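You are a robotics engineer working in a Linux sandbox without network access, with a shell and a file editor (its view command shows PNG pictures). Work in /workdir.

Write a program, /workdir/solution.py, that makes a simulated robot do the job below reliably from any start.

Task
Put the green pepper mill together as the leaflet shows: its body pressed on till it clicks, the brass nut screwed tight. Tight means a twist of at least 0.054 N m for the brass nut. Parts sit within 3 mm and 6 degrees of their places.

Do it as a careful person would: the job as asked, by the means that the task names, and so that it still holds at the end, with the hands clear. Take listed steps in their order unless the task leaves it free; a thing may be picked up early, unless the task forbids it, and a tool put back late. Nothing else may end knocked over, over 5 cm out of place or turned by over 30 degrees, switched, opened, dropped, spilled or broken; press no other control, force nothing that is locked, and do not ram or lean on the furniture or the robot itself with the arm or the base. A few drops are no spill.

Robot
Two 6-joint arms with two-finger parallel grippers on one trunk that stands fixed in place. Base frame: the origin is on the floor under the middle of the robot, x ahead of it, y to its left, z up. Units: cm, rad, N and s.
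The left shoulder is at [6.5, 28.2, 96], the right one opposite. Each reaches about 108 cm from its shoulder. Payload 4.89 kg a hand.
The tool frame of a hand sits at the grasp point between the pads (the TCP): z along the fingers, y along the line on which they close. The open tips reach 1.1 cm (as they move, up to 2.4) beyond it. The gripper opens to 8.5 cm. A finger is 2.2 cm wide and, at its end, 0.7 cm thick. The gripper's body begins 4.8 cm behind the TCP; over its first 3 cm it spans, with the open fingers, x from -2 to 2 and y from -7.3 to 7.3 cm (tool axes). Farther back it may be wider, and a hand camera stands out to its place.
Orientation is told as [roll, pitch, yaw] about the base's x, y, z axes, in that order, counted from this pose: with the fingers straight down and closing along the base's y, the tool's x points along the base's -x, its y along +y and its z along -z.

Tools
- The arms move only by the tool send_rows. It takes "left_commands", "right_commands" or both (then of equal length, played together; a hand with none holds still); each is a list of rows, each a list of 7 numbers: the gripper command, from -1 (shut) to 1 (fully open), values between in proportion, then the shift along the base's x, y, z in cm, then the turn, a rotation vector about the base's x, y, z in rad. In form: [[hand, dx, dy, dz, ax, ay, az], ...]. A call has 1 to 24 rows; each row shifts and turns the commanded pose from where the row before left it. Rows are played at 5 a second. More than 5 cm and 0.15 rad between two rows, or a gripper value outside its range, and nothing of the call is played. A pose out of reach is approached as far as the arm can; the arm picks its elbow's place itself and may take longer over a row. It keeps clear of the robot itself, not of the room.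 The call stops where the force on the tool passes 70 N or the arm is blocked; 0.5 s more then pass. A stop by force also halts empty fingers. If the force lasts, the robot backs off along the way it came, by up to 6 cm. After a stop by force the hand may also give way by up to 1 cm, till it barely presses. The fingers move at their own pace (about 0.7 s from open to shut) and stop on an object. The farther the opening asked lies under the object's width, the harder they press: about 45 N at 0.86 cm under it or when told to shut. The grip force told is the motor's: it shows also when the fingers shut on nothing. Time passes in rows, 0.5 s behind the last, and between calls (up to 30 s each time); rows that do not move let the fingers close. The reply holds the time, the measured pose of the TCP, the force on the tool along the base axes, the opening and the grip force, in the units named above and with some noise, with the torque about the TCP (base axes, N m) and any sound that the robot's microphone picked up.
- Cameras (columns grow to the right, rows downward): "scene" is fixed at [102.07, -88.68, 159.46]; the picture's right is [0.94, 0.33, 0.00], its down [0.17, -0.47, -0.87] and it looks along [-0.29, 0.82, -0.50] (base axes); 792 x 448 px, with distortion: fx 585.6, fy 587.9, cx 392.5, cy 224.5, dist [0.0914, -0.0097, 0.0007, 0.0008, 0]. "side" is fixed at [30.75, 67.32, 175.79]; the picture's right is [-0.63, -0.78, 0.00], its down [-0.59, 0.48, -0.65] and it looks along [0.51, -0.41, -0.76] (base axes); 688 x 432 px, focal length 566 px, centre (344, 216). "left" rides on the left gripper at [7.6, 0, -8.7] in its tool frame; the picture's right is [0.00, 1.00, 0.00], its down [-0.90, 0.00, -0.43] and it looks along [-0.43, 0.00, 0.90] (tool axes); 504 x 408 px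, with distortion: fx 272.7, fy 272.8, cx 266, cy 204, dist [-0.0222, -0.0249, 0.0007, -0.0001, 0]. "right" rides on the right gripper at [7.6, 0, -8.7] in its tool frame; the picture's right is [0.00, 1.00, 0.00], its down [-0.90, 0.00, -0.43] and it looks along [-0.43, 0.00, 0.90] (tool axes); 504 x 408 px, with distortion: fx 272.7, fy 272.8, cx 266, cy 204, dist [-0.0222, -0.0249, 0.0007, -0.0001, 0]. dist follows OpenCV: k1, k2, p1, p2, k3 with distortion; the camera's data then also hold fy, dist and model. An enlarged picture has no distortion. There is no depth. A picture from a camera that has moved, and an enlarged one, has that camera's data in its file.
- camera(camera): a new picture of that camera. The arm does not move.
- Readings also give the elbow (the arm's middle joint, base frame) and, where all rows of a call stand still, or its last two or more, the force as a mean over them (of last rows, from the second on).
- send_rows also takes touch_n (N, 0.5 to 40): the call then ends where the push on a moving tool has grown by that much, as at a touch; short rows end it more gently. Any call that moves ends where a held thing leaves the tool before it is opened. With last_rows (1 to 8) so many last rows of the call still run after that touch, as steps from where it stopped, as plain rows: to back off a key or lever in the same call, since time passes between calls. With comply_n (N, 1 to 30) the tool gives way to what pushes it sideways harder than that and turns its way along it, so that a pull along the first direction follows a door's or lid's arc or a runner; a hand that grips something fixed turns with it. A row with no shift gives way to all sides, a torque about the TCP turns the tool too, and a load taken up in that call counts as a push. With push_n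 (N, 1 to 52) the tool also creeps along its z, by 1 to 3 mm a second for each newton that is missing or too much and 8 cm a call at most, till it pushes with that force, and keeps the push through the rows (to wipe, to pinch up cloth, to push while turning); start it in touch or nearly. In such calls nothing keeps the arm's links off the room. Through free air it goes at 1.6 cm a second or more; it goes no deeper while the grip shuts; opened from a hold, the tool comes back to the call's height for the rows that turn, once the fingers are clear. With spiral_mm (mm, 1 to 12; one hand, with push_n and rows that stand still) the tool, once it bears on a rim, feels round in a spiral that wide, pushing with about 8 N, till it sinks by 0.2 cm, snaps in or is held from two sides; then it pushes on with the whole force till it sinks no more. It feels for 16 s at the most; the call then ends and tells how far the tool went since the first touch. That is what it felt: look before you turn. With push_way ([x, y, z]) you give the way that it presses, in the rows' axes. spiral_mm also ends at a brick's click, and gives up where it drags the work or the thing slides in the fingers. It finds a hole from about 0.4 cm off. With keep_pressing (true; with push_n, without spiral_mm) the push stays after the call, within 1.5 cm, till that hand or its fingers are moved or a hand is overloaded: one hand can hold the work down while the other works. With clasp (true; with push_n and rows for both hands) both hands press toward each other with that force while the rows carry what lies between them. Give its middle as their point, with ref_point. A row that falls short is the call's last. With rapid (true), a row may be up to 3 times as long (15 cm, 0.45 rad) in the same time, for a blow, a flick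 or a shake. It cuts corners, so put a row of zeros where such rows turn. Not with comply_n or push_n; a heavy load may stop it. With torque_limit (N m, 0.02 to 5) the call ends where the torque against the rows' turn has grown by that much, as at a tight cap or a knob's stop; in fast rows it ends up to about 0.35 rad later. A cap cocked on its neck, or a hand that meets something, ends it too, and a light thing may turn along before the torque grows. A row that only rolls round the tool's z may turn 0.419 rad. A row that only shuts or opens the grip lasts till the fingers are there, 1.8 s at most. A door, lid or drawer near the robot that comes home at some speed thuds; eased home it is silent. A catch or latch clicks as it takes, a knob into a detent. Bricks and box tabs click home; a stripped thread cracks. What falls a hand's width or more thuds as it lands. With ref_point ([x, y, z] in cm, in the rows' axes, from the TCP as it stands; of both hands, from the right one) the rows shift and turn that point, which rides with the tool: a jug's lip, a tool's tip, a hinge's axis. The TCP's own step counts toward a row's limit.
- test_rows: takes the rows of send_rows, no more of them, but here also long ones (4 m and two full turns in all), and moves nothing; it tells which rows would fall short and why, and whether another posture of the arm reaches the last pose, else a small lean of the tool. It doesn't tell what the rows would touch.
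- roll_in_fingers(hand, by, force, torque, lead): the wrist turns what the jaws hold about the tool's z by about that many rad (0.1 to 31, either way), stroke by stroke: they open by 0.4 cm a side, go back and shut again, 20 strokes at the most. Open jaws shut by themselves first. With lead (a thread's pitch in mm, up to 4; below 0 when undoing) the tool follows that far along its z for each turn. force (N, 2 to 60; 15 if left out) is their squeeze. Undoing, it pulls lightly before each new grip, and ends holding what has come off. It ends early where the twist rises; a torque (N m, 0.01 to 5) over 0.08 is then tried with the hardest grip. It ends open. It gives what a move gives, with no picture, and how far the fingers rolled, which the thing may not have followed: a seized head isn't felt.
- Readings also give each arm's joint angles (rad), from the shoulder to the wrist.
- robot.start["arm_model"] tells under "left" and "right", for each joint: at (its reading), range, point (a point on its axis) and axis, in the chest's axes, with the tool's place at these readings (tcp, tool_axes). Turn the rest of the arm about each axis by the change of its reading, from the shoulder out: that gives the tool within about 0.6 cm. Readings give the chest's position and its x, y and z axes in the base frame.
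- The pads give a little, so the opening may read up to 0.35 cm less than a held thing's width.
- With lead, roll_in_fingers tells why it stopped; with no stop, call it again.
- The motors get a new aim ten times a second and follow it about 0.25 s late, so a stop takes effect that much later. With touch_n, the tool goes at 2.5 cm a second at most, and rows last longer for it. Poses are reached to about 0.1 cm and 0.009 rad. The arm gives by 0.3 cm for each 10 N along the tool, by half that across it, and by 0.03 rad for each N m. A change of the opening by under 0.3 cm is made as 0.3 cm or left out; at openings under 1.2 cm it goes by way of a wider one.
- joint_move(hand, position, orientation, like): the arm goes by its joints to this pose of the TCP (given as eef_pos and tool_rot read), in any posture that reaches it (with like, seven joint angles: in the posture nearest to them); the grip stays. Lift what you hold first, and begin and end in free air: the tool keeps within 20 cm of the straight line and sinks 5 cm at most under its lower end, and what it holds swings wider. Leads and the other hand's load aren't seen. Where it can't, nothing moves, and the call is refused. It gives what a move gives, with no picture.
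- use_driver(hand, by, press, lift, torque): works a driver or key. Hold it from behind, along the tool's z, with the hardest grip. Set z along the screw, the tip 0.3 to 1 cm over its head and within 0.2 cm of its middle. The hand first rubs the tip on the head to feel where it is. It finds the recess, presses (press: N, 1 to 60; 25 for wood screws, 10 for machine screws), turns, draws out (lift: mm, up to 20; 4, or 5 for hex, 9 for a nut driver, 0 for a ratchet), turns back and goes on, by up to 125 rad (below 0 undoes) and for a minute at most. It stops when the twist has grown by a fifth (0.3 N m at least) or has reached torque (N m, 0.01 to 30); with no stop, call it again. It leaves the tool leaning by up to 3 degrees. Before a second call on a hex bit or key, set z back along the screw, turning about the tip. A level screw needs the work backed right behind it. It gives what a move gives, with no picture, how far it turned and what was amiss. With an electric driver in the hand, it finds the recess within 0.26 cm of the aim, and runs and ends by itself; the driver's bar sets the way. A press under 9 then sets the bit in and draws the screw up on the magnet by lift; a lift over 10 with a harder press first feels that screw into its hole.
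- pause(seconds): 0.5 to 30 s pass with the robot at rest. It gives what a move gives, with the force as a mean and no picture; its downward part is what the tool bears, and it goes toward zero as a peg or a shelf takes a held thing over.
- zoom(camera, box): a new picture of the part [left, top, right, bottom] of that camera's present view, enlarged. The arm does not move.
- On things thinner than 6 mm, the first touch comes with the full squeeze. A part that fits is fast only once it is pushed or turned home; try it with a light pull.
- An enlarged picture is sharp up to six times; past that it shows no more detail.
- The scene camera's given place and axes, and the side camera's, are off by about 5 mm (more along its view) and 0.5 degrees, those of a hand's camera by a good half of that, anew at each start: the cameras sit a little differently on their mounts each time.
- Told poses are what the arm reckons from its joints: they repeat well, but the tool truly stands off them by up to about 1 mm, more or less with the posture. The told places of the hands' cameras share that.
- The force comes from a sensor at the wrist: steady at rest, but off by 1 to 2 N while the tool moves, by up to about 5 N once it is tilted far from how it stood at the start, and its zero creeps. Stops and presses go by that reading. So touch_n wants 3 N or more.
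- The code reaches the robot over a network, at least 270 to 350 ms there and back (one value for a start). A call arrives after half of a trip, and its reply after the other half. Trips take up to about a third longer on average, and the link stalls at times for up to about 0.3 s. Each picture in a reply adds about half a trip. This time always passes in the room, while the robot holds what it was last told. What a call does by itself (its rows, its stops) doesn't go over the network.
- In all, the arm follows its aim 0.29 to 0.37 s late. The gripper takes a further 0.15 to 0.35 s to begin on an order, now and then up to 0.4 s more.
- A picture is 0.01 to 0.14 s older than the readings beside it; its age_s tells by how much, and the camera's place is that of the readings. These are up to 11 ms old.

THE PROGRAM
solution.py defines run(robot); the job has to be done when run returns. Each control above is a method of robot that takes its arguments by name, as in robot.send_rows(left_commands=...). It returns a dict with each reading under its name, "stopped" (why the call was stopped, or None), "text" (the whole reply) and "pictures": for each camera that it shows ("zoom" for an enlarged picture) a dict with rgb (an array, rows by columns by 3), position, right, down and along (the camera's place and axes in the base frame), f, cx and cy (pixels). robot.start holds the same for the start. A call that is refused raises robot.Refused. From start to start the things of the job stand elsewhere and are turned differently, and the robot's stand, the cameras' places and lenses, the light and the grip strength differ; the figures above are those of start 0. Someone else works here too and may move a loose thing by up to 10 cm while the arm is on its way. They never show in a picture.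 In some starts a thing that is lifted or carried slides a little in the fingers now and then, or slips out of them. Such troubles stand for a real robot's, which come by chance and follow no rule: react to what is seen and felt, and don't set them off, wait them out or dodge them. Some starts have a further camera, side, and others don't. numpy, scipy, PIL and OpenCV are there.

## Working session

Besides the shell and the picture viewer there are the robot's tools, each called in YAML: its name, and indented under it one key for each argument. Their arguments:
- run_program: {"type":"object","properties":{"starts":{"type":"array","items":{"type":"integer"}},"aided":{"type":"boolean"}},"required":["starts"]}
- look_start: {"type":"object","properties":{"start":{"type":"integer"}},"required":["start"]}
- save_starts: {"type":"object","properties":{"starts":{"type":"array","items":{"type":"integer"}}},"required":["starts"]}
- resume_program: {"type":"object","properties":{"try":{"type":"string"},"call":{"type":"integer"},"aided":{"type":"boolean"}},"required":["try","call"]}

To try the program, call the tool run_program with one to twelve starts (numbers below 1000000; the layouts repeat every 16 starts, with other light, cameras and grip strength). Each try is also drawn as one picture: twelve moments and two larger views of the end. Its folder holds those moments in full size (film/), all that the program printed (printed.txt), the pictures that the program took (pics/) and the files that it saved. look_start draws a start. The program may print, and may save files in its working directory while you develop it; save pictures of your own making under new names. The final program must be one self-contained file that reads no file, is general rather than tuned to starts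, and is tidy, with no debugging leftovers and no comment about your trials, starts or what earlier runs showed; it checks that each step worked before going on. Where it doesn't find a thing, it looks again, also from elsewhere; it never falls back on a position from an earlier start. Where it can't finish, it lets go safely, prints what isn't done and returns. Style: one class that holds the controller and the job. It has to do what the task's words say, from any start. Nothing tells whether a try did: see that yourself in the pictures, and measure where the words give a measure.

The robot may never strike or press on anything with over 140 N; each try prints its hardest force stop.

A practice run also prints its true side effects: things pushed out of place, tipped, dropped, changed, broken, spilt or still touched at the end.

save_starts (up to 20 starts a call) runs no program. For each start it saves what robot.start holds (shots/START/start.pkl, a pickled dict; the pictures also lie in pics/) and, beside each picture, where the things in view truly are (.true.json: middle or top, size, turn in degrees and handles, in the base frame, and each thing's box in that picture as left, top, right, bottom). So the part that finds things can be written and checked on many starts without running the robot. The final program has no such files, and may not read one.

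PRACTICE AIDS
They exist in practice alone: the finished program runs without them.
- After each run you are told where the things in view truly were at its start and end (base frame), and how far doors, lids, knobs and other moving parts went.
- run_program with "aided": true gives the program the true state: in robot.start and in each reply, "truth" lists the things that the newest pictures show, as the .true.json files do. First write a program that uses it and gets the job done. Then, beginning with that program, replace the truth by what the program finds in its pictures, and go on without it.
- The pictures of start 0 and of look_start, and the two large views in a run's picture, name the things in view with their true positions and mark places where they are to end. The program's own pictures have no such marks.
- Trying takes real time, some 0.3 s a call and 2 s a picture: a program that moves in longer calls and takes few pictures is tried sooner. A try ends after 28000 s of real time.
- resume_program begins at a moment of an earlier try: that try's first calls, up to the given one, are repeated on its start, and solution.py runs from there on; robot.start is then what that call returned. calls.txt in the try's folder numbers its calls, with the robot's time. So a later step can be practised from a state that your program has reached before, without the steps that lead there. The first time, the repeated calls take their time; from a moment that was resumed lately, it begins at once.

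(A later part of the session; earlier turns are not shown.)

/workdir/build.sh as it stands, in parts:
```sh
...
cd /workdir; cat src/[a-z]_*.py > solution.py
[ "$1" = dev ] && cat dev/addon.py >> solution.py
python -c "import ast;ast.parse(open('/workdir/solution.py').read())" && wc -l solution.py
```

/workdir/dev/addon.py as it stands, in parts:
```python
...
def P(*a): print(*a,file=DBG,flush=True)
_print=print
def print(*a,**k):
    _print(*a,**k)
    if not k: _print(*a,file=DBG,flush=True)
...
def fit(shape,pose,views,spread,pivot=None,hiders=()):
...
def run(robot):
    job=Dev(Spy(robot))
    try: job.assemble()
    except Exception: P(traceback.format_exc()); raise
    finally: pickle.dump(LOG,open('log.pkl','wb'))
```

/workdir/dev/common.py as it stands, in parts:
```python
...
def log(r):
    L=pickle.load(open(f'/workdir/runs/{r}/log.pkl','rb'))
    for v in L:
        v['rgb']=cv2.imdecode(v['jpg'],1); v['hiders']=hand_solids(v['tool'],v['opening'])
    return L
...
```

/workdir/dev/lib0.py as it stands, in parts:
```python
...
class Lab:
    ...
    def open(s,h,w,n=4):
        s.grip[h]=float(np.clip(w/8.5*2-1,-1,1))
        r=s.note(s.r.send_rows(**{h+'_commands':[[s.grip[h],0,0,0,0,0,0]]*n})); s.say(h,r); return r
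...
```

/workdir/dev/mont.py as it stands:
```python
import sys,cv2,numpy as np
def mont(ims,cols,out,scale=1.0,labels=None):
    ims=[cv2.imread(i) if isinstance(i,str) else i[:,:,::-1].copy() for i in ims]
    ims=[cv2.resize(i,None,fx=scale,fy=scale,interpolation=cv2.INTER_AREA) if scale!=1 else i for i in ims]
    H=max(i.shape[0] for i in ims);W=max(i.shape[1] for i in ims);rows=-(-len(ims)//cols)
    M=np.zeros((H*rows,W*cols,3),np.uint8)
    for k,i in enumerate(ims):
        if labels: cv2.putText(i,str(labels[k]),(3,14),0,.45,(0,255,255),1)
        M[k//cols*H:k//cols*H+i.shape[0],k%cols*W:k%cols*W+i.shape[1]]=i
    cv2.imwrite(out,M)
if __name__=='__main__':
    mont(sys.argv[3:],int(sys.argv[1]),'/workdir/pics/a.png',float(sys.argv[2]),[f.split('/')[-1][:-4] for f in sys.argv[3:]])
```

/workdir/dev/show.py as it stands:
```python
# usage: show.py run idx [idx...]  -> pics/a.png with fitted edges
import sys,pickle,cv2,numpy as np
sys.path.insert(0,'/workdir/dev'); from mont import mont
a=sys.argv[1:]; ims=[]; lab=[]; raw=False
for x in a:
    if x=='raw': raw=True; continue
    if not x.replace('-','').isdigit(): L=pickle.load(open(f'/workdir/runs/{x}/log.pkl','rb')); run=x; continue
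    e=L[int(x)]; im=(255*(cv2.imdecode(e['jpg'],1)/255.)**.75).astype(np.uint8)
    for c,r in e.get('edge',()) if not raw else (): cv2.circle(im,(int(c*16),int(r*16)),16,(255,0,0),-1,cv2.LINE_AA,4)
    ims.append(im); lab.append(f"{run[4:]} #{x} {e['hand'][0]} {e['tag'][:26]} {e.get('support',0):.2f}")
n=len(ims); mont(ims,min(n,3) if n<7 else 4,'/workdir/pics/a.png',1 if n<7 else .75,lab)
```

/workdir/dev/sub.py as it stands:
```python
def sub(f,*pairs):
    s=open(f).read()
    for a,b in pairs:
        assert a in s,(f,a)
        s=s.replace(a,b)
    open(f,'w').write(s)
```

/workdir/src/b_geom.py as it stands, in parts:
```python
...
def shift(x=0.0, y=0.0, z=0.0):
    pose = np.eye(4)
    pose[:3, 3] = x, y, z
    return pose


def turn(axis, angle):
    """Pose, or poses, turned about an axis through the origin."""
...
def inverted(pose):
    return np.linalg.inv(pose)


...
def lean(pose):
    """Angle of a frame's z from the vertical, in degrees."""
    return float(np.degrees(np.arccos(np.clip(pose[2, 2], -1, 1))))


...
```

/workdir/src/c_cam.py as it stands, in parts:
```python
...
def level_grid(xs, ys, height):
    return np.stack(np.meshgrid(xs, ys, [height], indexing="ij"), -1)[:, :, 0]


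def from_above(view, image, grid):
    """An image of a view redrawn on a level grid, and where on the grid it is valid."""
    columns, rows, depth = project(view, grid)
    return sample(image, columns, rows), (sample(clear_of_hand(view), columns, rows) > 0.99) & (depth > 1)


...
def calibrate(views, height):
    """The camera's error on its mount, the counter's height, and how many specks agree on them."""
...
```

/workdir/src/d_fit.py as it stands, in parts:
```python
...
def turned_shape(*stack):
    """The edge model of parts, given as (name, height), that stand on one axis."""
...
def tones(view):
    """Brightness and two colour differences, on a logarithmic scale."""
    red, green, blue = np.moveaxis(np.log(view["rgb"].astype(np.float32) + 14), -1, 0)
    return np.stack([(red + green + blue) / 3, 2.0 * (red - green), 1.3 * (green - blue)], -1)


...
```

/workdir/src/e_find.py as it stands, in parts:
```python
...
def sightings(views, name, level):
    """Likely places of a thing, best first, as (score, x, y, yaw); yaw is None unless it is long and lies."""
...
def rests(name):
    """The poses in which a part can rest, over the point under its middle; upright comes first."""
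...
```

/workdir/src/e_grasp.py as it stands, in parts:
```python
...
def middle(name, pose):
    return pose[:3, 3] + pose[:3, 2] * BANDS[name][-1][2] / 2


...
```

run_program:
  starts: [0,1,2,3,4,5,6,7]
  aided: true

```text
start 0: the program crashed; ended at 100 s after 57 calls; force stops 0; side effects: none; picture: runs/021_start0/film.png
truly, at the start (base frame, cm): mill foot middle [82.5, 7.3, 91.3], turned -104.0 degrees; mill shaft middle [90.5, -10.0, 99.7], turned -90.0 degrees; grinding ring middle [87.2, 19.5, 90.9], turned -161.0 degrees; mill spring middle [81.2, -18.9, 91.2], turned -92.0 degrees; shaft guide middle [71.6, 19.5, 91.3], turned 53.0 degrees; green mill top middle [72.6, 3.8, 92.2], turned 130.0 degrees; green mill body middle [78.8, -9.2, 92.7], turned 110.0 degrees; brass nut middle [83.5, 0.8, 90.8], turned 7.0 degrees; dish cloth middle [81.7, -33.2, 90.1], its own corners [[69.6, -20.8, 90.3], [69.1, -44.4, 90.1], [93.0, -45.1, 90.1], [93.5, -21.4, 90.1]], 100% lying open; shaft rack middle [90.5, -10.0, 90.9], turned -90.0 degrees; leaflet middle [82.2, 46.9, 103.3], turned -89.0 degrees
truly, at the end (base frame, cm): mill foot middle [73.2, 12.0, 91.3], turned 91.0 degrees; mill shaft middle [90.5, -10.0, 99.7], turned -90.0 degrees; grinding ring middle [87.2, 19.5, 90.9], turned -161.0 degrees; mill spring middle [81.2, -18.9, 91.2], turned -92.0 degrees; shaft guide middle [71.6, 19.5, 91.3], turned 53.0 degrees; green mill top middle [72.6, 3.8, 92.2], turned 130.0 degrees; green mill body middle [78.8, -9.2, 92.7], turned 110.0 degrees; brass nut middle [83.5, 0.8, 90.8], turned 7.0 degrees; shaft rack middle [90.5, -10.0, 90.9], turned -90.0 degrees; leaflet middle [82.2, 46.9, 103.3], turned -89.0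 degrees; frying pan middle [111.0, 11.0, 94.3], turned -102.0 degrees; salt mill middle [108.0, 39.0, 96.3], turned -90.0 degrees; salt mill head middle [108.0, 39.0, 105.2], turned to 0.0 degrees (shut 0.0, open 360.0); salt mill nut middle [108.0, 39.0, 108.4], turned to 0.0 degrees (shut 0.0, open 180.0)
truly, parts that move: salt mill head turns from 0 (shut) to 360 (open) degrees: 0 at the start, 0 to 0 on the way, 0 at the end; salt mill nut turns from 0 (shut) to 180 (open) degrees: 0 at the start, 0 to 0 on the way, 0 at the end
Traceback (most recent call last):
  File "solution.py", line 1576, in run
    try: job.assemble()
         ~~~~~~~~~~~~^^
  File "solution.py", line 1493, in assemble
    self.attempt(*steps[0][1:])
    ~~~~~~~~~~~~^^^^^^^^^^^^^^^
  File "solution.py", line 1573, in attempt
    pickle.dump({k:v for k,v in s.__dict__.items() if k not in('robot','reading')},open(f'state{s.robot.n}.pkl','wb')); return r
    ~~~~~~~~~~~^^^^^^^^^^^^^^^^^^^^^^^^^^^^^^^^^^^^^^^^^^^^^^^^^^^^^^^^^^^^^^^^^^^^^^^^^^^^^^^^^^^^^^^^^^^^^^^^^^^^^^^
AttributeError: Can't get local object 'imprint.<locals>.<lambda>'

start 1: the program crashed; ended at 118 s after 65 calls; force stops 0; side effects: none; picture: runs/021_start1/film.png
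truly, at the start (base frame, cm): mill foot middle [71.3, 0.0, 91.3], turned -156.0 degrees; mill shaft middle [75.5, -10.0, 99.7], turned -90.0 degrees; grinding ring middle [73.6, -17.8, 90.9], turned -76.0 degrees; mill spring middle [64.6, -3.7, 91.2], turned -131.0 degrees; shaft guide middle [61.8, -9.8, 91.3], turned 154.0 degrees; green mill top middle [72.0, 11.0, 92.2], turned -32.0 degrees; green mill body middle [56.5, 17.5, 92.7], turned -53.0 degrees; brass nut middle [60.1, -16.7, 90.8], turned -128.0 degrees; dish cloth middle [66.7, -33.2, 90.1], its own corners [[54.6, -20.8, 90.3], [54.1, -44.5, 90.1], [78.0, -45.1, 90.1], [78.5, -21.4, 90.1]], 100% lying open; shaft rack middle [75.5, -10.0, 90.9], turned -90.0 degrees; leaflet middle [65.2, 46.9, 103.3], turned -88.0 degrees
truly, at the end (base frame, cm): mill foot middle [71.3, -0.1, 91.3], turned -156.0 degrees; mill shaft middle [71.3, -0.1, 99.6], turned -75.0 degrees; grinding ring middle [73.6, -17.8, 90.9], turned -76.0 degrees; mill spring middle [64.6, -3.7, 91.2], turned -131.0 degrees; shaft guide middle [61.8, -9.8, 91.3], turned 154.0 degrees; green mill top middle [72.0, 11.0, 92.2], turned -32.0 degrees; green mill body middle [56.5, 17.5, 92.7], turned -53.0 degrees; brass nut middle [60.1, -16.7, 90.8], turned -128.0 degrees; shaft rack middle [75.5, -10.0, 90.9], turned -90.0 degrees; dish cloth middle [66.7, -33.2, 90.1], its own corners [[54.6, -20.8, 90.3], [54.1, -44.5, 90.1], [78.0, -45.1, 90.1], [78.5, -21.4, 90.1]], 100% lying open; frying pan middle [96.0, 11.0, 94.3], turned -102.0 degrees; leaflet middle [65.2, 46.9, 103.3], turned -88.0 degrees; oven glove middle [90.1, -33.9, 91.4], turned -85.0 degrees
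truly, parts that move: salt mill nut turns from 0 (shut) to 180 (open) degrees: 0 at the start, 0 to 0 on the way, 0 at the end; salt mill head turns from 0 (shut) to 360 (open) degrees: 0 at the start, 0 to 0 on the way, 0 at the end; kitchen scale tare button slides from 0 (shut) to 2 (open) mm: -0 at the start, -0 to -0 on the way, -0 at the end; kettle switch turns from 0 (shut) to 14 (open) degrees: 0 at the start, 0 to 0 on the way, 0 at the end
Traceback (most recent call last):
  File "solution.py", line 1576, in run
    try: job.assemble()
         ~~~~~~~~~~~~^^
  File "solution.py", line 1493, in assemble
    self.attempt(*steps[0][1:])
    ~~~~~~~~~~~~^^^^^^^^^^^^^^^
  File "solution.py", line 1573, in attempt
    pickle.dump({k:v for k,v in s.__dict__.items() if k not in('robot','reading')},open(f'state{s.robot.n}.pkl','wb')); return r
    ~~~~~~~~~~~^^^^^^^^^^^^^^^^^^^^^^^^^^^^^^^^^^^^^^^^^^^^^^^^^^^^^^^^^^^^^^^^^^^^^^^^^^^^^^^^^^^^^^^^^^^^^^^^^^^^^^^
AttributeError: Can't get local object 'imprint.<locals>.<lambda>'

start 2: the program crashed; ended at 104 s after 58 calls; force stops 0; side effects: none; picture: runs/021_start2/film.png
truly, at the start (base frame, cm): mill foot middle [81.8, 5.8, 91.3], turned -6.0 degrees; mill shaft middle [85.5, -5.0, 99.7], turned -90.0 degrees; grinding ring middle [65.0, 17.0, 90.9], turned 167.0 degrees; mill spring middle [75.0, -0.5, 91.2], turned 56.0 degrees; shaft guide middle [68.1, -4.2, 91.3], turned -24.0 degrees; green mill top middle [74.2, 15.2, 92.2], turned -161.0 degrees; green mill body middle [67.1, 5.8, 92.7], turned 168.0 degrees; brass nut middle [84.5, 23.0, 90.8], turned -151.0 degrees; dish cloth middle [76.7, -28.2, 90.1], its own corners [[64.6, -15.8, 90.3], [64.1, -39.4, 90.1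], [88.0, -40.1, 90.1], [88.5, -16.4, 90.1]], 100% lying open; leaflet middle [75.3, 50.7, 103.3], turned -87.0 degrees; shaft rack middle [85.5, -5.0, 90.9], turned -90.0 degrees
truly, at the end (base frame, cm): mill foot middle [67.8, -10.7, 91.3], turned 125.0 degrees; mill shaft middle [85.5, -5.0, 99.7], turned -90.0 degrees; grinding ring middle [65.0, 17.0, 90.9], turned 167.0 degrees; mill spring middle [75.0, -0.5, 91.2], turned 56.0 degrees; shaft guide middle [68.1, -4.2, 91.3], turned -24.0 degrees; green mill top middle [74.2, 15.2, 92.2], turned -161.0 degrees; green mill body middle [67.1, 5.8, 92.7], turned 168.0 degrees; brass nut middle [84.5, 23.0, 90.8], turned -151.0 degrees; shaft rack middle [85.5, -5.0, 90.9], turned -90.0 degrees; dish cloth middle [76.7, -28.2, 90.1], its own corners [[64.6, -15.8, 90.3], [64.1, -39.4, 90.1], [88.0, -40.1, 90.1], [88.5, -16.4, 90.1]], 100% lying open; oven glove middle [100.1, -28.9, 91.4], turned -85.0 degrees
truly, parts that move: salt mill nut turns from 0 (shut) to 180 (open) degrees: 0 at the start, 0 to 0 on the way, 0 at the end; salt mill head turns from 0 (shut) to 360 (open) degrees: 0 at the start, 0 to 0 on the way, 0 at the end
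Traceback (most recent call last):
  File "solution.py", line 1576, in run
    try: job.assemble()
         ~~~~~~~~~~~~^^
  File "solution.py", line 1493, in assemble
    self.attempt(*steps[0][1:])
    ~~~~~~~~~~~~^^^^^^^^^^^^^^^
  File "solution.py", line 1573, in attempt
    pickle.dump({k:v for k,v in s.__dict__.items() if k not in('robot','reading')},open(f'state{s.robot.n}.pkl','wb')); return r
    ~~~~~~~~~~~^^^^^^^^^^^^^^^^^^^^^^^^^^^^^^^^^^^^^^^^^^^^^^^^^^^^^^^^^^^^^^^^^^^^^^^^^^^^^^^^^^^^^^^^^^^^^^^^^^^^^^^
AttributeError: Can't get local object 'imprint.<locals>.<lambda>'

start 3: the program crashed; ended at 109 s after 59 calls; force stops 0; side effects: none; picture: runs/021_start3/film.png
truly, at the start (base frame, cm): mill foot middle [78.2, -2.4, 91.3], turned 174.0 degrees; mill shaft middle [71.8, -11.9, 99.7], turned -98.0 degrees; grinding ring middle [70.0, -22.2, 90.9], turned 29.0 degrees; mill spring middle [71.8, -5.4, 91.2], turned 11.0 degrees; shaft guide middle [79.5, -10.3, 91.3], turned 3.0 degrees; green mill top middle [69.2, 11.5, 92.2], turned 39.0 degrees; green mill body middle [79.9, 10.8, 92.7], turned -49.0 degrees; brass nut middle [67.6, 3.0, 90.8], turned 62.0 degrees; shaft rack middle [71.8, -11.9, 90.9], turned -98.0 degrees; dish cloth middle [76.7, -38.2, 90.1], its own corners [[64.6, -25.8, 90.3], [64.1, -49.4, 90.1], [88.0, -50.1, 90.1], [88.5, -26.4, 90.1]], 100% lying open
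truly, at the end (base frame, cm): mill foot middle [80.8, -18.8, 91.3], turned 69.0 degrees; mill shaft middle [71.8, -11.9, 99.7], turned -98.0 degrees; grinding ring middle [70.0, -22.2, 90.9], turned 29.0 degrees; mill spring middle [71.8, -5.4, 91.2], turned 11.0 degrees; shaft guide middle [79.5, -10.3, 91.3], turned 3.0 degrees; green mill top middle [69.2, 11.5, 92.2], turned 39.0 degrees; green mill body middle [79.9, 10.8, 92.7], turned -49.0 degrees; brass nut middle [67.6, 3.0, 90.8], turned 62.0 degrees; shaft rack middle [71.8, -11.9, 90.9], turned -98.0 degrees; dish cloth middle [76.7, -38.2, 90.1], its own corners [[64.6, -25.8, 90.3], [64.1, -49.4, 90.1], [88.0, -50.1, 90.1], [88.5, -26.4, 90.1]], 100% lying open; oven glove middle [100.1, -38.9, 91.4], turned -85.0 degrees; frying pan middle [106.0, 6.0, 94.3], turned -102.0 degrees
truly, parts that move: salt mill nut turns from 0 (shut) to 180 (open) degrees: 0 at the start, 0 to 0 on the way, 0 at the end; salt mill head turns from 0 (shut) to 360 (open) degrees: 0 at the start, 0 to 0 on the way, 0 at the end
Traceback (most recent call last):
  File "solution.py", line 1576, in run
    try: job.assemble()
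         ~~~~~~~~~~~~^^
  File "solution.py", line 1493, in assemble
    self.attempt(*steps[0][1:])
    ~~~~~~~~~~~~^^^^^^^^^^^^^^^
  File "solution.py", line 1573, in attempt
    pickle.dump({k:v for k,v in s.__dict__.items() if k not in('robot','reading')},open(f'state{s.robot.n}.pkl','wb')); return r
    ~~~~~~~~~~~^^^^^^^^^^^^^^^^^^^^^^^^^^^^^^^^^^^^^^^^^^^^^^^^^^^^^^^^^^^^^^^^^^^^^^^^^^^^^^^^^^^^^^^^^^^^^^^^^^^^^^^
AttributeError: Can't get local object 'imprint.<locals>.<lambda>'

start 4: the program ran to its end; ended at 440 s after 256 calls; force stops 0; side effects: none; picture: runs/021_start4/film.png
truly, at the start (base frame, cm): mill foot middle [82.7, 0.9, 91.3], turned 141.0 degrees; mill shaft middle [82.0, -15.8, 99.7], turned -126.0 degrees; grinding ring middle [80.2, -7.2, 90.9], turned 165.0 degrees; mill spring middle [83.5, 8.2, 91.2], turned -85.0 degrees; shaft guide middle [70.9, 17.3, 91.3], turned 174.0 degrees; green mill top middle [72.0, -12.0, 92.2], turned -112.0 degrees; green mill body middle [84.6, 15.1, 92.7], turned -169.0 degrees; brass nut middle [73.1, 4.2, 90.8], turned -156.0 degrees; shaft rack middle [82.0, -15.8, 90.9], turned -126.0 degrees; dish cloth middle [81.7, -33.2, 90.1], its own corners [[69.6, -20.8, 90.3], [69.1, -44.4, 90.1], [93.0, -45.1, 90.1], [93.5, -21.4, 90.1]], 100% lying open; leaflet middle [83.0, 44.0, 103.3], turned -90.0 degrees
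truly, at the end (base frame, cm): mill foot middle [82.7, 0.9, 91.3], turned 141.0 degrees; mill shaft middle [82.0, -15.8, 99.7], turned -126.0 degrees; grinding ring middle [80.2, -7.2, 90.9], turned 165.0 degrees; mill spring middle [83.5, 8.2, 91.2], turned -85.0 degrees; shaft guide middle [70.9, 17.3, 91.3], turned 174.0 degrees; green mill top middle [72.0, -12.0, 92.2], turned -112.0 degrees; green mill body middle [84.6, 15.1, 92.7], turned -169.0 degrees; brass nut middle [73.1, 4.2, 90.8], turned -156.0 degrees
Trouble: the body can't be seen.
Trouble: the body can't be seen.
Trouble: the body can't be seen.
Trouble: the body can't be seen.
Trouble: the body can't be seen.
Not done: find the parts, place the foot, put on the shaft, put on the ring, put on the spring, put on the body, press the body home, put on the guide, put on the top, put on the nut, tighten the nut.

start 5: the program ran to its end; ended at 251 s after 121 calls; force stops 0; side effects: none; picture: runs/021_start5/film.png
truly, at the start (base frame, cm): mill foot middle [71.5, -4.8, 91.3], turned 35.0 degrees; mill shaft middle [72.2, -25.5, 99.7], turned -103.0 degrees; grinding ring middle [73.2, -16.5, 90.9], turned -54.0 degrees; mill spring middle [62.6, -2.3, 91.2], turned 59.0 degrees; shaft guide middle [62.4, -18.2, 91.3], turned 137.0 degrees; green mill top middle [57.0, -3.1, 92.2], turned -80.0 degrees; green mill body middle [71.9, 6.0, 95.6], turned -101.0 degrees; brass nut middle [61.8, -25.2, 90.8], turned 106.0 degrees; leaflet middle [66.2, 32.8, 103.3], turned -89.0 degrees; salt mill nut middle [93.0, 29.0, 108.4], turned to 0.0 degrees (shut 0.0, open 180.0); salt mill head middle [93.0, 29.0, 105.2], turned to 0.0 degrees (shut 0.0, open 360.0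); shaft rack middle [72.2, -25.5, 90.9], turned -103.0 degrees
truly, at the end (base frame, cm): mill foot middle [71.5, -4.8, 91.3], turned 35.0 degrees; mill shaft middle [72.2, -25.5, 99.7], turned -103.0 degrees; grinding ring middle [73.2, -16.5, 90.9], turned -54.0 degrees; mill spring middle [62.6, -2.3, 91.2], turned 59.0 degrees; shaft guide middle [62.4, -18.2, 91.3], turned 137.0 degrees; green mill top middle [57.0, -3.1, 92.2], turned -80.0 degrees; green mill body middle [71.9, 6.0, 95.6], turned -101.0 degrees; brass nut middle [61.8, -25.2, 90.8], turned 106.0 degrees; leaflet middle [66.2, 32.8, 103.3], turned -89.0 degrees
truly, parts that move: salt mill nut turns from 0 (shut) to 180 (open) degrees: 0 at the start, 0 to 0 on the way, 0 at the end; salt mill head turns from 0 (shut) to 360 (open) degrees: 0 at the start, 0 to 0 on the way, 0 at the end
Trouble: the left arm can't go there.
Trouble: the left arm can't go there.
Trouble: the left arm can't go there.
Trouble: the left arm can't go there.
Trouble: the left arm can't go there.
Not done: find the parts, place the foot, put on the shaft, put on the ring, put on the spring, put on the body, press the body home, put on the guide, put on the top, put on the nut, tighten the nut.

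start 6: the program crashed; ended at 103 s after 62 calls; force stops 0; side effects: none; picture: runs/021_start6/film.png
truly, at the start (base frame, cm): mill foot middle [72.0, 0.1, 91.3], turned 135.0 degrees; mill shaft middle [80.1, -12.1, 99.7], turned -83.0 degrees; grinding ring middle [68.9, -13.5, 90.9], turned -106.0 degrees; mill spring middle [65.0, 3.1, 91.2], turned -152.0 degrees; shaft guide middle [63.2, -7.1, 91.3], turned 58.0 degrees; green mill top middle [69.9, 9.9, 92.2], turned -93.0 degrees; green mill body middle [77.8, 14.2, 92.7], turned 89.0 degrees; brass nut middle [63.1, 16.4, 90.8], turned -13.0 degrees; leaflet middle [73.0, 44.0, 103.3], turned -90.0 degrees; dish cloth middle [71.7, -33.2, 90.1], its own corners [[59.6, -20.8, 90.3], [59.1, -44.5, 90.1], [83.0, -45.1, 90.1], [83.5, -21.4, 90.1]], 100% lying open; shaft rack middle [80.1, -12.1, 90.9], turned -83.0 degrees
truly, at the end (base frame, cm): mill foot middle [72.0, 0.1, 91.3], turned 135.0 degrees; mill shaft middle [72.1, 0.1, 99.6], turned -75.0 degrees; grinding ring middle [68.9, -13.5, 90.9], turned -106.0 degrees; mill spring middle [65.0, 3.1, 91.2], turned -152.0 degrees; shaft guide middle [63.2, -7.1, 91.3], turned 58.0 degrees; green mill top middle [69.9, 9.9, 92.2], turned -93.0 degrees; green mill body middle [77.8, 14.2, 92.7], turned 89.0 degrees; brass nut middle [63.1, 16.4, 90.8], turned -13.0 degrees; shaft rack middle [80.1, -12.1, 90.9], turned -83.0 degrees; dish cloth middle [71.7, -33.2, 90.1], its own corners [[59.6, -20.8, 90.3], [59.1, -44.5, 90.1], [83.0, -45.1, 90.1], [83.5, -21.4, 90.1]], 100% lying open; frying pan middle [101.0, 11.0, 94.3], turned -102.0 degrees; oven glove middle [95.1, -33.9, 91.4], turned -85.0 degrees
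truly, parts that move: salt mill nut turns from 0 (shut) to 180 (open) degrees: 0 at the start, 0 to 0 on the way, 0 at the end; salt mill head turns from 0 (shut) to 360 (open) degrees: 0 at the start, 0 to 0 on the way, 0 at the end; kitchen scale tare button slides from 0 (shut) to 2 (open) mm: -0 at the start, -0 to -0 on the way, -0 at the end; kettle switch turns from 0 (shut) to 14 (open) degrees: 0 at the start, 0 to 0 on the way, 0 at the end
Traceback (most recent call last):
  File "solution.py", line 1576, in run
    try: job.assemble()
         ~~~~~~~~~~~~^^
  File "solution.py", line 1493, in assemble
    self.attempt(*steps[0][1:])
    ~~~~~~~~~~~~^^^^^^^^^^^^^^^
  File "solution.py", line 1573, in attempt
    pickle.dump({k:v for k,v in s.__dict__.items() if k not in('robot','reading')},open(f'state{s.robot.n}.pkl','wb')); return r
    ~~~~~~~~~~~^^^^^^^^^^^^^^^^^^^^^^^^^^^^^^^^^^^^^^^^^^^^^^^^^^^^^^^^^^^^^^^^^^^^^^^^^^^^^^^^^^^^^^^^^^^^^^^^^^^^^^^
AttributeError: Can't get local object 'imprint.<locals>.<lambda>'

start 7: the program crashed; ended at 106 s after 60 calls; force stops 0; side effects: none; picture: runs/021_start7/film.png
truly, at the start (base frame, cm): mill foot middle [76.4, 5.6, 91.3], turned -88.0 degrees; mill shaft middle [78.6, -4.8, 99.7], turned -103.0 degrees; grinding ring middle [70.1, -6.2, 90.9], turned -165.0 degrees; mill spring middle [71.2, -1.2, 91.2], turned -157.0 degrees; shaft guide middle [63.6, 0.4, 91.3], turned 133.0 degrees; green mill top middle [70.6, 16.2, 92.2], turned 166.0 degrees; green mill body middle [80.0, 14.0, 95.6], turned -90.0 degrees; brass nut middle [65.2, -18.6, 90.8], turned 117.0 degrees; dish cloth middle [71.7, -33.2, 90.1], its own corners [[59.6, -20.8, 90.3], [59.1, -44.5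, 90.1], [83.0, -45.1, 90.1], [83.5, -21.4, 90.1]], 100% lying open; leaflet middle [71.0, 44.6, 103.3], turned -86.0 degrees; shaft rack middle [78.6, -4.8, 90.9], turned -103.0 degrees
truly, at the end (base frame, cm): mill foot middle [77.6, -14.8, 91.3], turned -58.0 degrees; mill shaft middle [78.6, -4.8, 99.7], turned -103.0 degrees; grinding ring middle [70.1, -6.2, 90.9], turned -165.0 degrees; mill spring middle [71.2, -1.2, 91.2], turned -157.0 degrees; shaft guide middle [63.6, 0.4, 91.3], turned 133.0 degrees; green mill top middle [70.6, 16.2, 92.2], turned 166.0 degrees; green mill body middle [80.0, 14.0, 95.6], turned -90.0 degrees; brass nut middle [65.2, -18.6, 90.8], turned 117.0 degrees; shaft rack middle [78.6, -4.8, 90.9], turned -103.0 degrees; dish cloth middle [71.7, -33.2, 90.1], its own corners [[59.6, -20.8, 90.3], [59.1, -44.5, 90.1], [83.0, -45.1, 90.1], [83.5, -21.4, 90.1]], 100% lying open; oven glove middle [95.1, -33.9, 91.4], turned -85.0 degrees; kitchen scale tare button middle [117.4, -18.5, 91.9], slid to -0.0 (shut 0.0, open 0.2); kettle switch middle [112.3, -40.3, 93.8], turned to 0.0 degrees (shut 0.0, open 14.0); frying pan middle [101.0, 11.0, 94.3], turned -102.0 degrees; leaflet middle [71.0, 44.6, 103.3], turned -86.0 degrees
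truly, parts that move: salt mill nut turns from 0 (shut) to 180 (open) degrees: 0 at the start, 0 to 0 on the way, 0 at the end; salt mill head turns from 0 (shut) to 360 (open) degrees: 0 at the start, 0 to 0 on the way, 0 at the end; kitchen scale tare button slides from 0 (shut) to 2 (open) mm: -0 at the start, -0 to -0 on the way, -0 at the end; kettle switch turns from 0 (shut) to 14 (open) degrees: 0 at the start, 0 to 0 on the way, 0 at the end
Traceback (most recent call last):
  File "solution.py", line 1576, in run
    try: job.assemble()
         ~~~~~~~~~~~~^^
  File "solution.py", line 1493, in assemble
    self.attempt(*steps[0][1:])
    ~~~~~~~~~~~~^^^^^^^^^^^^^^^
  File "solution.py", line 1573, in attempt
    pickle.dump({k:v for k,v in s.__dict__.items() if k not in('robot','reading')},open(f'state{s.robot.n}.pkl','wb')); return r
    ~~~~~~~~~~~^^^^^^^^^^^^^^^^^^^^^^^^^^^^^^^^^^^^^^^^^^^^^^^^^^^^^^^^^^^^^^^^^^^^^^^^^^^^^^^^^^^^^^^^^^^^^^^^^^^^^^^
AttributeError: Can't get local object 'imprint.<locals>.<lambda>'
```

```bash
cd /workdir && python - <<'E'
import sys,re; sys.path.insert(0,'dev')
from sub import sub
sub('dev/addon.py',("not in('robot','reading')","not in('robot','reading','imprint')"),("P(traceback.format_exc()); raise","P(traceback.format_exc()); _print('CRASH')"))
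E
for s in 0 1 2 3 6 7; do echo "-- $s"; grep -v "^ *\(File\|try\|self\|pickle\|~\|Trace\|Attr\)" runs/021_start$s/dbg.txt | grep "identify\|hold\|lower\|Troub" | awk '{$1=$1};1' | sed 's/identify//; s/lean//; s/\[[0-9]*|[0-9]*\]//; s/True//' | cut -c1-90 | sed 's/err.*\]//' | tr '\n' ';' ; echo; done; echo; head -12 runs/021_start4/dbg.txt; head -5 runs/021_start5/dbg.txt
```

```text
-- 0
  shaft  #12+1 [0.57 0.57 0.57]   0/0;  body  #13+1 [0.76 0.24]   91/91;  top  #14+1 [0.75 0.31]   0/0;  foot  #15+1 [0.71 0.39]   0/0;  guide  #16+1 [0.77 0.53]   0/0;  ring  #17+1 [0.83 0.45]   0/0;  nut  #18+1 [0.71 0.67]   0/0;  spring  #19+1 [0.71 0.71]   0/0;hold #23 [0.79 0.8 ] [ 0.01 -0. 0. ] 0.1   0/0;hold #24 [0.91 0.91] [-0. 0. 0.] 0.0   0/0;hold #25 [0.83 0.83] [-0. 0. -0.] 0.0   0/0;hold #26 [0.84 0.84] [ 0. 0. -0.] 0.0   0/0; lowered, short -0.05 [0.1, -0.3, -1.9] [73.25 12. 90.03];
-- 1
  shaft  #12+1 [0.6 0.59 0.59]   0/0;  body  #13+1 [0.72 0.27]   91/91;  top  #14+1 [0.66 0.23]   0/0;  foot  #15+1 [0.72 0.41]   0/0;  guide  #16+1 [0.75 0.51]   0/0;  ring  #17+1 [0.88 0.47]   0/0;  nut  #18+1 [0.7 0.7]   0/0;  spring  #19+1 [0.79 0.79]   0/0;hold #23 [0.44 0.49] [0. 0. 0.] 0.1   0/0;hold #24 [0.76 0.76] [-0. 0. -0.] 0.0   0/0;hold #27 [0.31 0.72] SLID [ 0.11 -0. 0.16] 0.1   0/0;hold #28 [0.72 0.73] [-0. -0. 0.] 0.0   0/0; lowered, short -0.02 [-0.2, 2.9, 0.5] [71.18 -0.18 90.63];
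-- 2
  shaft  #12+1 [0.54 0.54 0.54]   0/0;  body  #13+1 [0.83 0.25]   91/92;  top  #14+1 [0.67 0.26]   0/0;  foot  #15+1 [0.78 0.46]   0/0;  guide  #16+1 [0.74 0.52]   0/0;  ring  #17+1 [0.87 0.5 ]   0/0;  nut  #18+1 [0.69 0.58]   0/0;  spring  #19+1 [0.78 0.78]   0/0;hold #23 [0.8 0.8] [0.02 0.01 0.01] 0.0   0/0;hold #24 [0.89 0.89] [-0. -0. -0.] 0.0   0/0;hold #25 [0.84 0.86] [0.01 0. 0.02] 0.1   0/0;hold #26 [0.87 0.88] [-0. -0. 0.01] 0.0   0/0; lowered, short 0.06 [-0.4, -0.4, -2.0] [ 67.75 -10.75 90.04];
-- 3
  shaft  #12+1 [0.56 0.52 0.51]   0/0;  body  #13+1 [0.63 0.35]   91/91;  top  #14+1 [0.73 0.18]   0/0;  foot  #15+1 [0.74 0.44]   0/0;  guide  #16+1 [0.73 0.47]   0/0;  ring  #17+1 [0.84 0.51]   0/0;  nut  #18+1 [0.68 0.61]   0/0;  spring  #19+1 [0.67 0.67]   0/0;hold #23 [0.8 0.8] [-0.01 -0.01 -0.01] 0.0   0/0;hold #24 [0.89 0.89] [-0. 0. -0.] 0.0   0/0;hold #25 [0.84 0.85] [ 0. -0. 0.] 0.0   0/0;hold #26 [0.84 0.85] [ 0. -0. 0.] 0.0   0/0; lowered, short -0.03 [-0.4, -0.3, -2.5] [ 81. -18.75 90.2 ];
-- 6
  shaft  #12+1 [0.59 0.59 0.58]   0/0;  body  #13+1 [0.75 0.4 ]   91/91;  top  #14+1 [0.69 0.26]   0/0;  foot  #15+1 [0.76 0.38]   0/0;  guide  #16+1 [0.65 0.43]   0/0;  ring  #17+1 [0.75 0.44]   0/0;  nut  #18+1 [0.68 0.67]   0/0;  spring  #19+1 [0.61 0.61]   0/0;hold #23 [0.53 0.55] [0.01 0.01 0. ] 0.1   0/0;hold #24 [0.77 0.78] [ 0. 0. -0.] 0.1   0/0;hold #27 [0.74 0.74] [-0. 0.01 -0. ] 0.0   0/0;hold #28 [0.73 0.74] [ 0. -0. -0.] 0.0   0/0; lowered, short 0.02 [2.0, 0.6, -1.4] [71.82 -0.13 90.56];
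-- 7
  shaft  #12+1 [0.58 0.57 0.57]   0/0;  body  #13+2 [0.76 0.17 0.13]   0/0;  top  #15+1 [0.73 0.29]   0/0;  foot  #16+1 [0.75 0.4 ]   0/0;  guide  #17+1 [0.68 0.44]   0/0;  ring  #18+1 [0.83 0.46]   0/0;  nut  #19+1 [0.59 0.49]   0/0;  spring  #20+1 [0.68 0.68]   0/0;hold #24 [0.82 0.83] [ 0.02 -0.01 0. ] 0.0   0/0;hold #25 [0.89 0.89] [-0. 0. -0.] 0.0   0/0;hold #26 [0.87 0.87] [ 0. -0. 0.] 0.0   0/0;hold #27 [0.87 0.87] [-0. -0. 0.] 0.0   0/0; lowered, short 0.05 [1.3, -0.8, -0.2] [ 77.5 -15. 90.03];

[0|0] == map_counter
[25|43] identify shaft True #12+1 [0.55 0.52 0.51] err[-0.22  0.15  0.23] lean 0/0
[30|52] identify body False #13+4 [0.17 0.16 0.13] true [84.6, 15.1, 92.7]
[31|52] identify top True #17+1 [0.64 0.19] err[0.05 0.06 0.19] lean 0/0
[32|52] identify foot True #18+1 [0.69 0.4 ] err[-0.09  0.08  0.19] lean 0/0
[33|52] identify guide True #19+1 [0.75 0.51] err[-0.19 -0.05  0.24] lean 0/0
[34|52] identify ring True #20+1 [0.79 0.46] err[-0.07  0.06  0.2 ] lean 0/0
[35|52] identify nut True #21+1 [0.64 0.44] err[0.12 0.12 0.06] lean 0/0
[37|52] identify spring True #22+2 [0.53 0.53 0.51] err[ -4.33 -15.49   0.18] lean 0/0
[50|80] identify body False #29+2 [0.15 0.14 0.1 ] true [84.6, 15.1, 92.7]
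Trouble: the body can't be seen.
[75|129] identify shaft True #43+1 [0.49] err[-0.27  0.15  0.3 ] lean 0/0
[0|0] == map_counter
Trouble: the left arm can't go there.
Trouble: the left arm can't go there.
Trouble: the left arm can't go there.
Trouble: the left arm can't go there.
```

```bash
cd /workdir && python dev/show.py 021_start4 raw 0 4 6 7 9 10 13 14 15 16 22 23
```

```text
(no output)
```

View /workdir/pics/a.png

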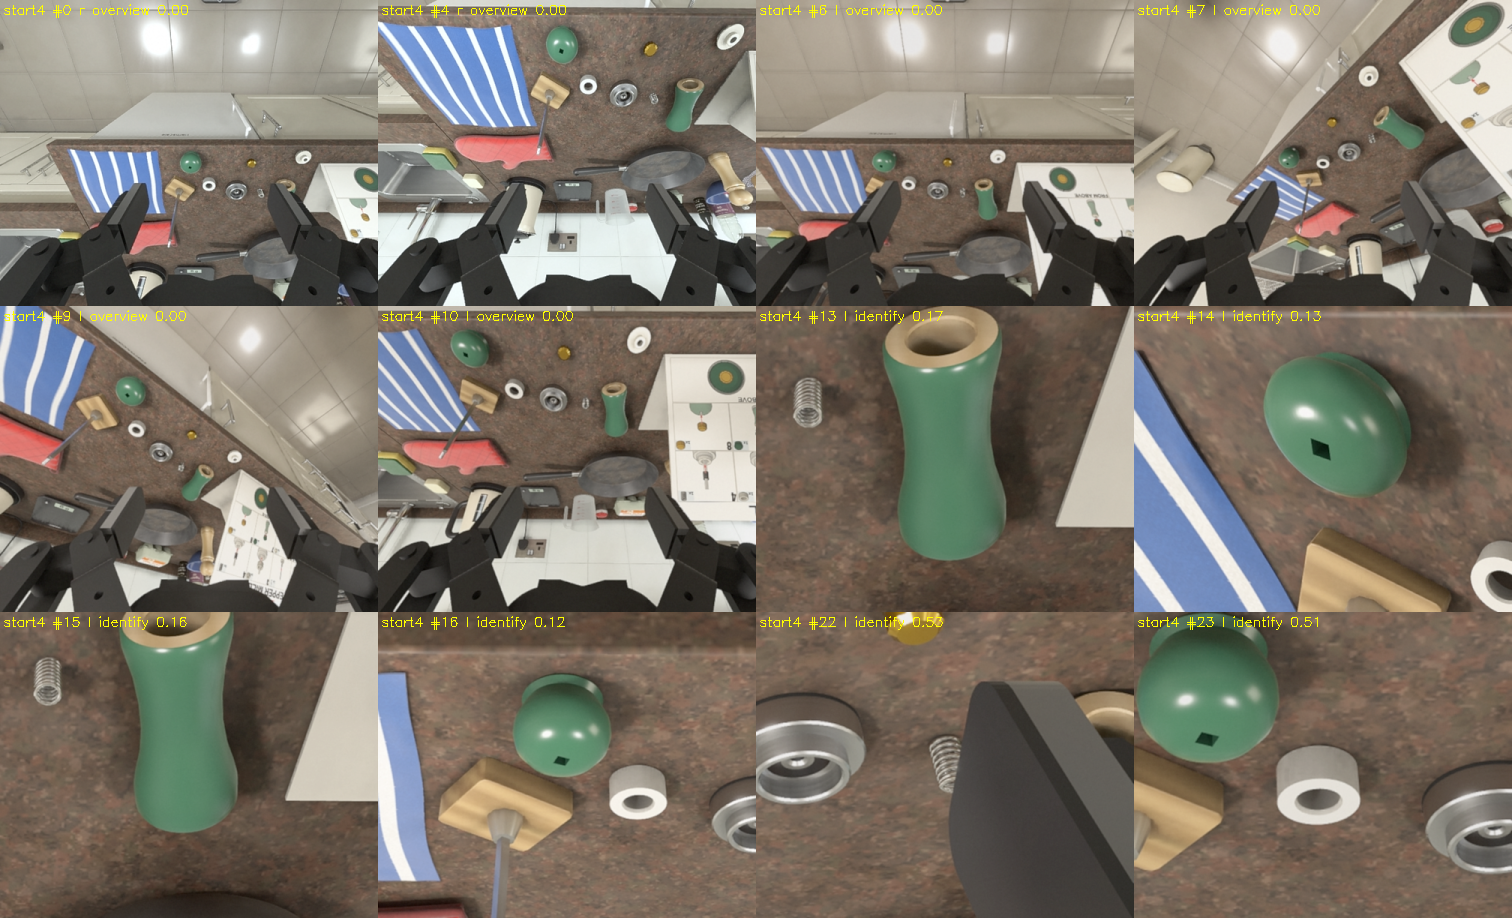

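```bash
cd /workdir && cat >> dev/common.py <<'E'
def surveyed(r):
    L=log(r); V=[]
    for h,a in (('right',0),('left',6)):
        vs=L[a:a+5]; later=[v for v in L[a+6:] if v['hand']==h and v['counter tones'] is not None]
        if later:
            w=later[0]; E=inverted(w['told'])@w['pose']; ct=w['counter tones']
        else:
            E,lev,_=calibrate(vs,90); grid=level_grid(np.arange(68, 88, 0.5), np.arange(-20, 20, 0.5), 90)
            ct=np.median(np.concatenate([x[y] for x,y in (from_above(v,tones(v),grid) for v in vs)]),0)
        for v in vs: v['pose']=v['told']@E; v['counter tones']=ct
        V+=vs
    return L,V
E
cat > dev/t_body.py <<'E'
exec(open('/workdir/dev/common.py').read())
for s in (0,1,2,3,4,6):
    L,V=surveyed(f'021_start{s}'); t=L[13]['truth']['body']; c=np.array(t['centre'])
    g=[x for x in sightings(V,'body',90.1) if x[3] is not None][0]; w=np.array([np.cos(g[3]),np.sin(g[3])]); d=np.array(g[1:3])-c[:2]
    print(s,c,t['yaw'],'guess',np.round(g,2),'along/across',round(d@w,1),round(w[0]*d[1]-w[1]*d[0],1),end=' ')
    rest=[r for r in rests('body') if 10<lean(r)<170][0]
    for way in (g[3],g[3]+np.pi):
        P=shift(g[1],g[2],90.1)@turn('z',way)@rest; t0=time.time()
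        Q,su=fit(turned_shape(('body',0.)),P,[L[13]],(1.5,.6,.1,0,0,.12),shift(*middle('body',P)) @ turn('z',way)) if 0 else fit(turned_shape(('body',0.)),P,[L[13]],(1.5,.6,.1,0,0,.12),shift(*(P[:3,3]+5.6*P[:3,2]))@turn('z',way))
        print(round(su,2),(Q[:3,3]+5.6*Q[:3,2]-c).round(1),round(np.degrees(np.arctan2(Q[1,2],Q[0,2]))),end=' | ')
    print()
E
python dev/t_body.py
```

```text
0 [78.8 -9.2 92.7] 110.0 guess [ 0.64 79.   -9.75  1.88] along/across -0.6 -0.0 0.75 [-0.  0. -0.] 110 | 0.25 [-0.1  0.1  0.1] -74 | 
1 [56.5 17.5 92.7] -53.0 guess [ 0.65 56.25 17.75  2.3 ] along/across 0.4 0.0 0.26 [-0.1  0.   0.1] 132 | 0.72 [ 0.  -0.1  0.1] -53 | 
2 [67.1  5.8 92.7] 168.0 guess [ 0.66 68.    5.75  0.  ] along/across 0.9 -0.0 0.26 [-0.1  0.   0.1] -6 | 0.83 [-0. -0.  0.] 179 | 
3 [79.9 10.8 92.7] -49.0 guess [ 0.66 80.5  10.5   2.3 ] along/across -0.6 -0.2 0.37 [0.7 0.4 0. ] 132 | 0.63 [0.  0.  0.3] -49 | 
4 [84.6 15.1 92.7] -169.0 guess [ 0.77 86.75 15.5   0.21] along/across 2.2 -0.1 0.17 [0.6 0.1 0. ] 9 | 0.79 [-0.1  0.   0.2] -169 | 
6 [77.8 14.2 92.7] 89.0 guess [ 0.63 77.75 14.5   1.68] along/across 0.3 0.0 0.75 [-0.  -0.1  0. ] 89 | 0.39 [-0.2 -0.2  0. ] -90 | 
```

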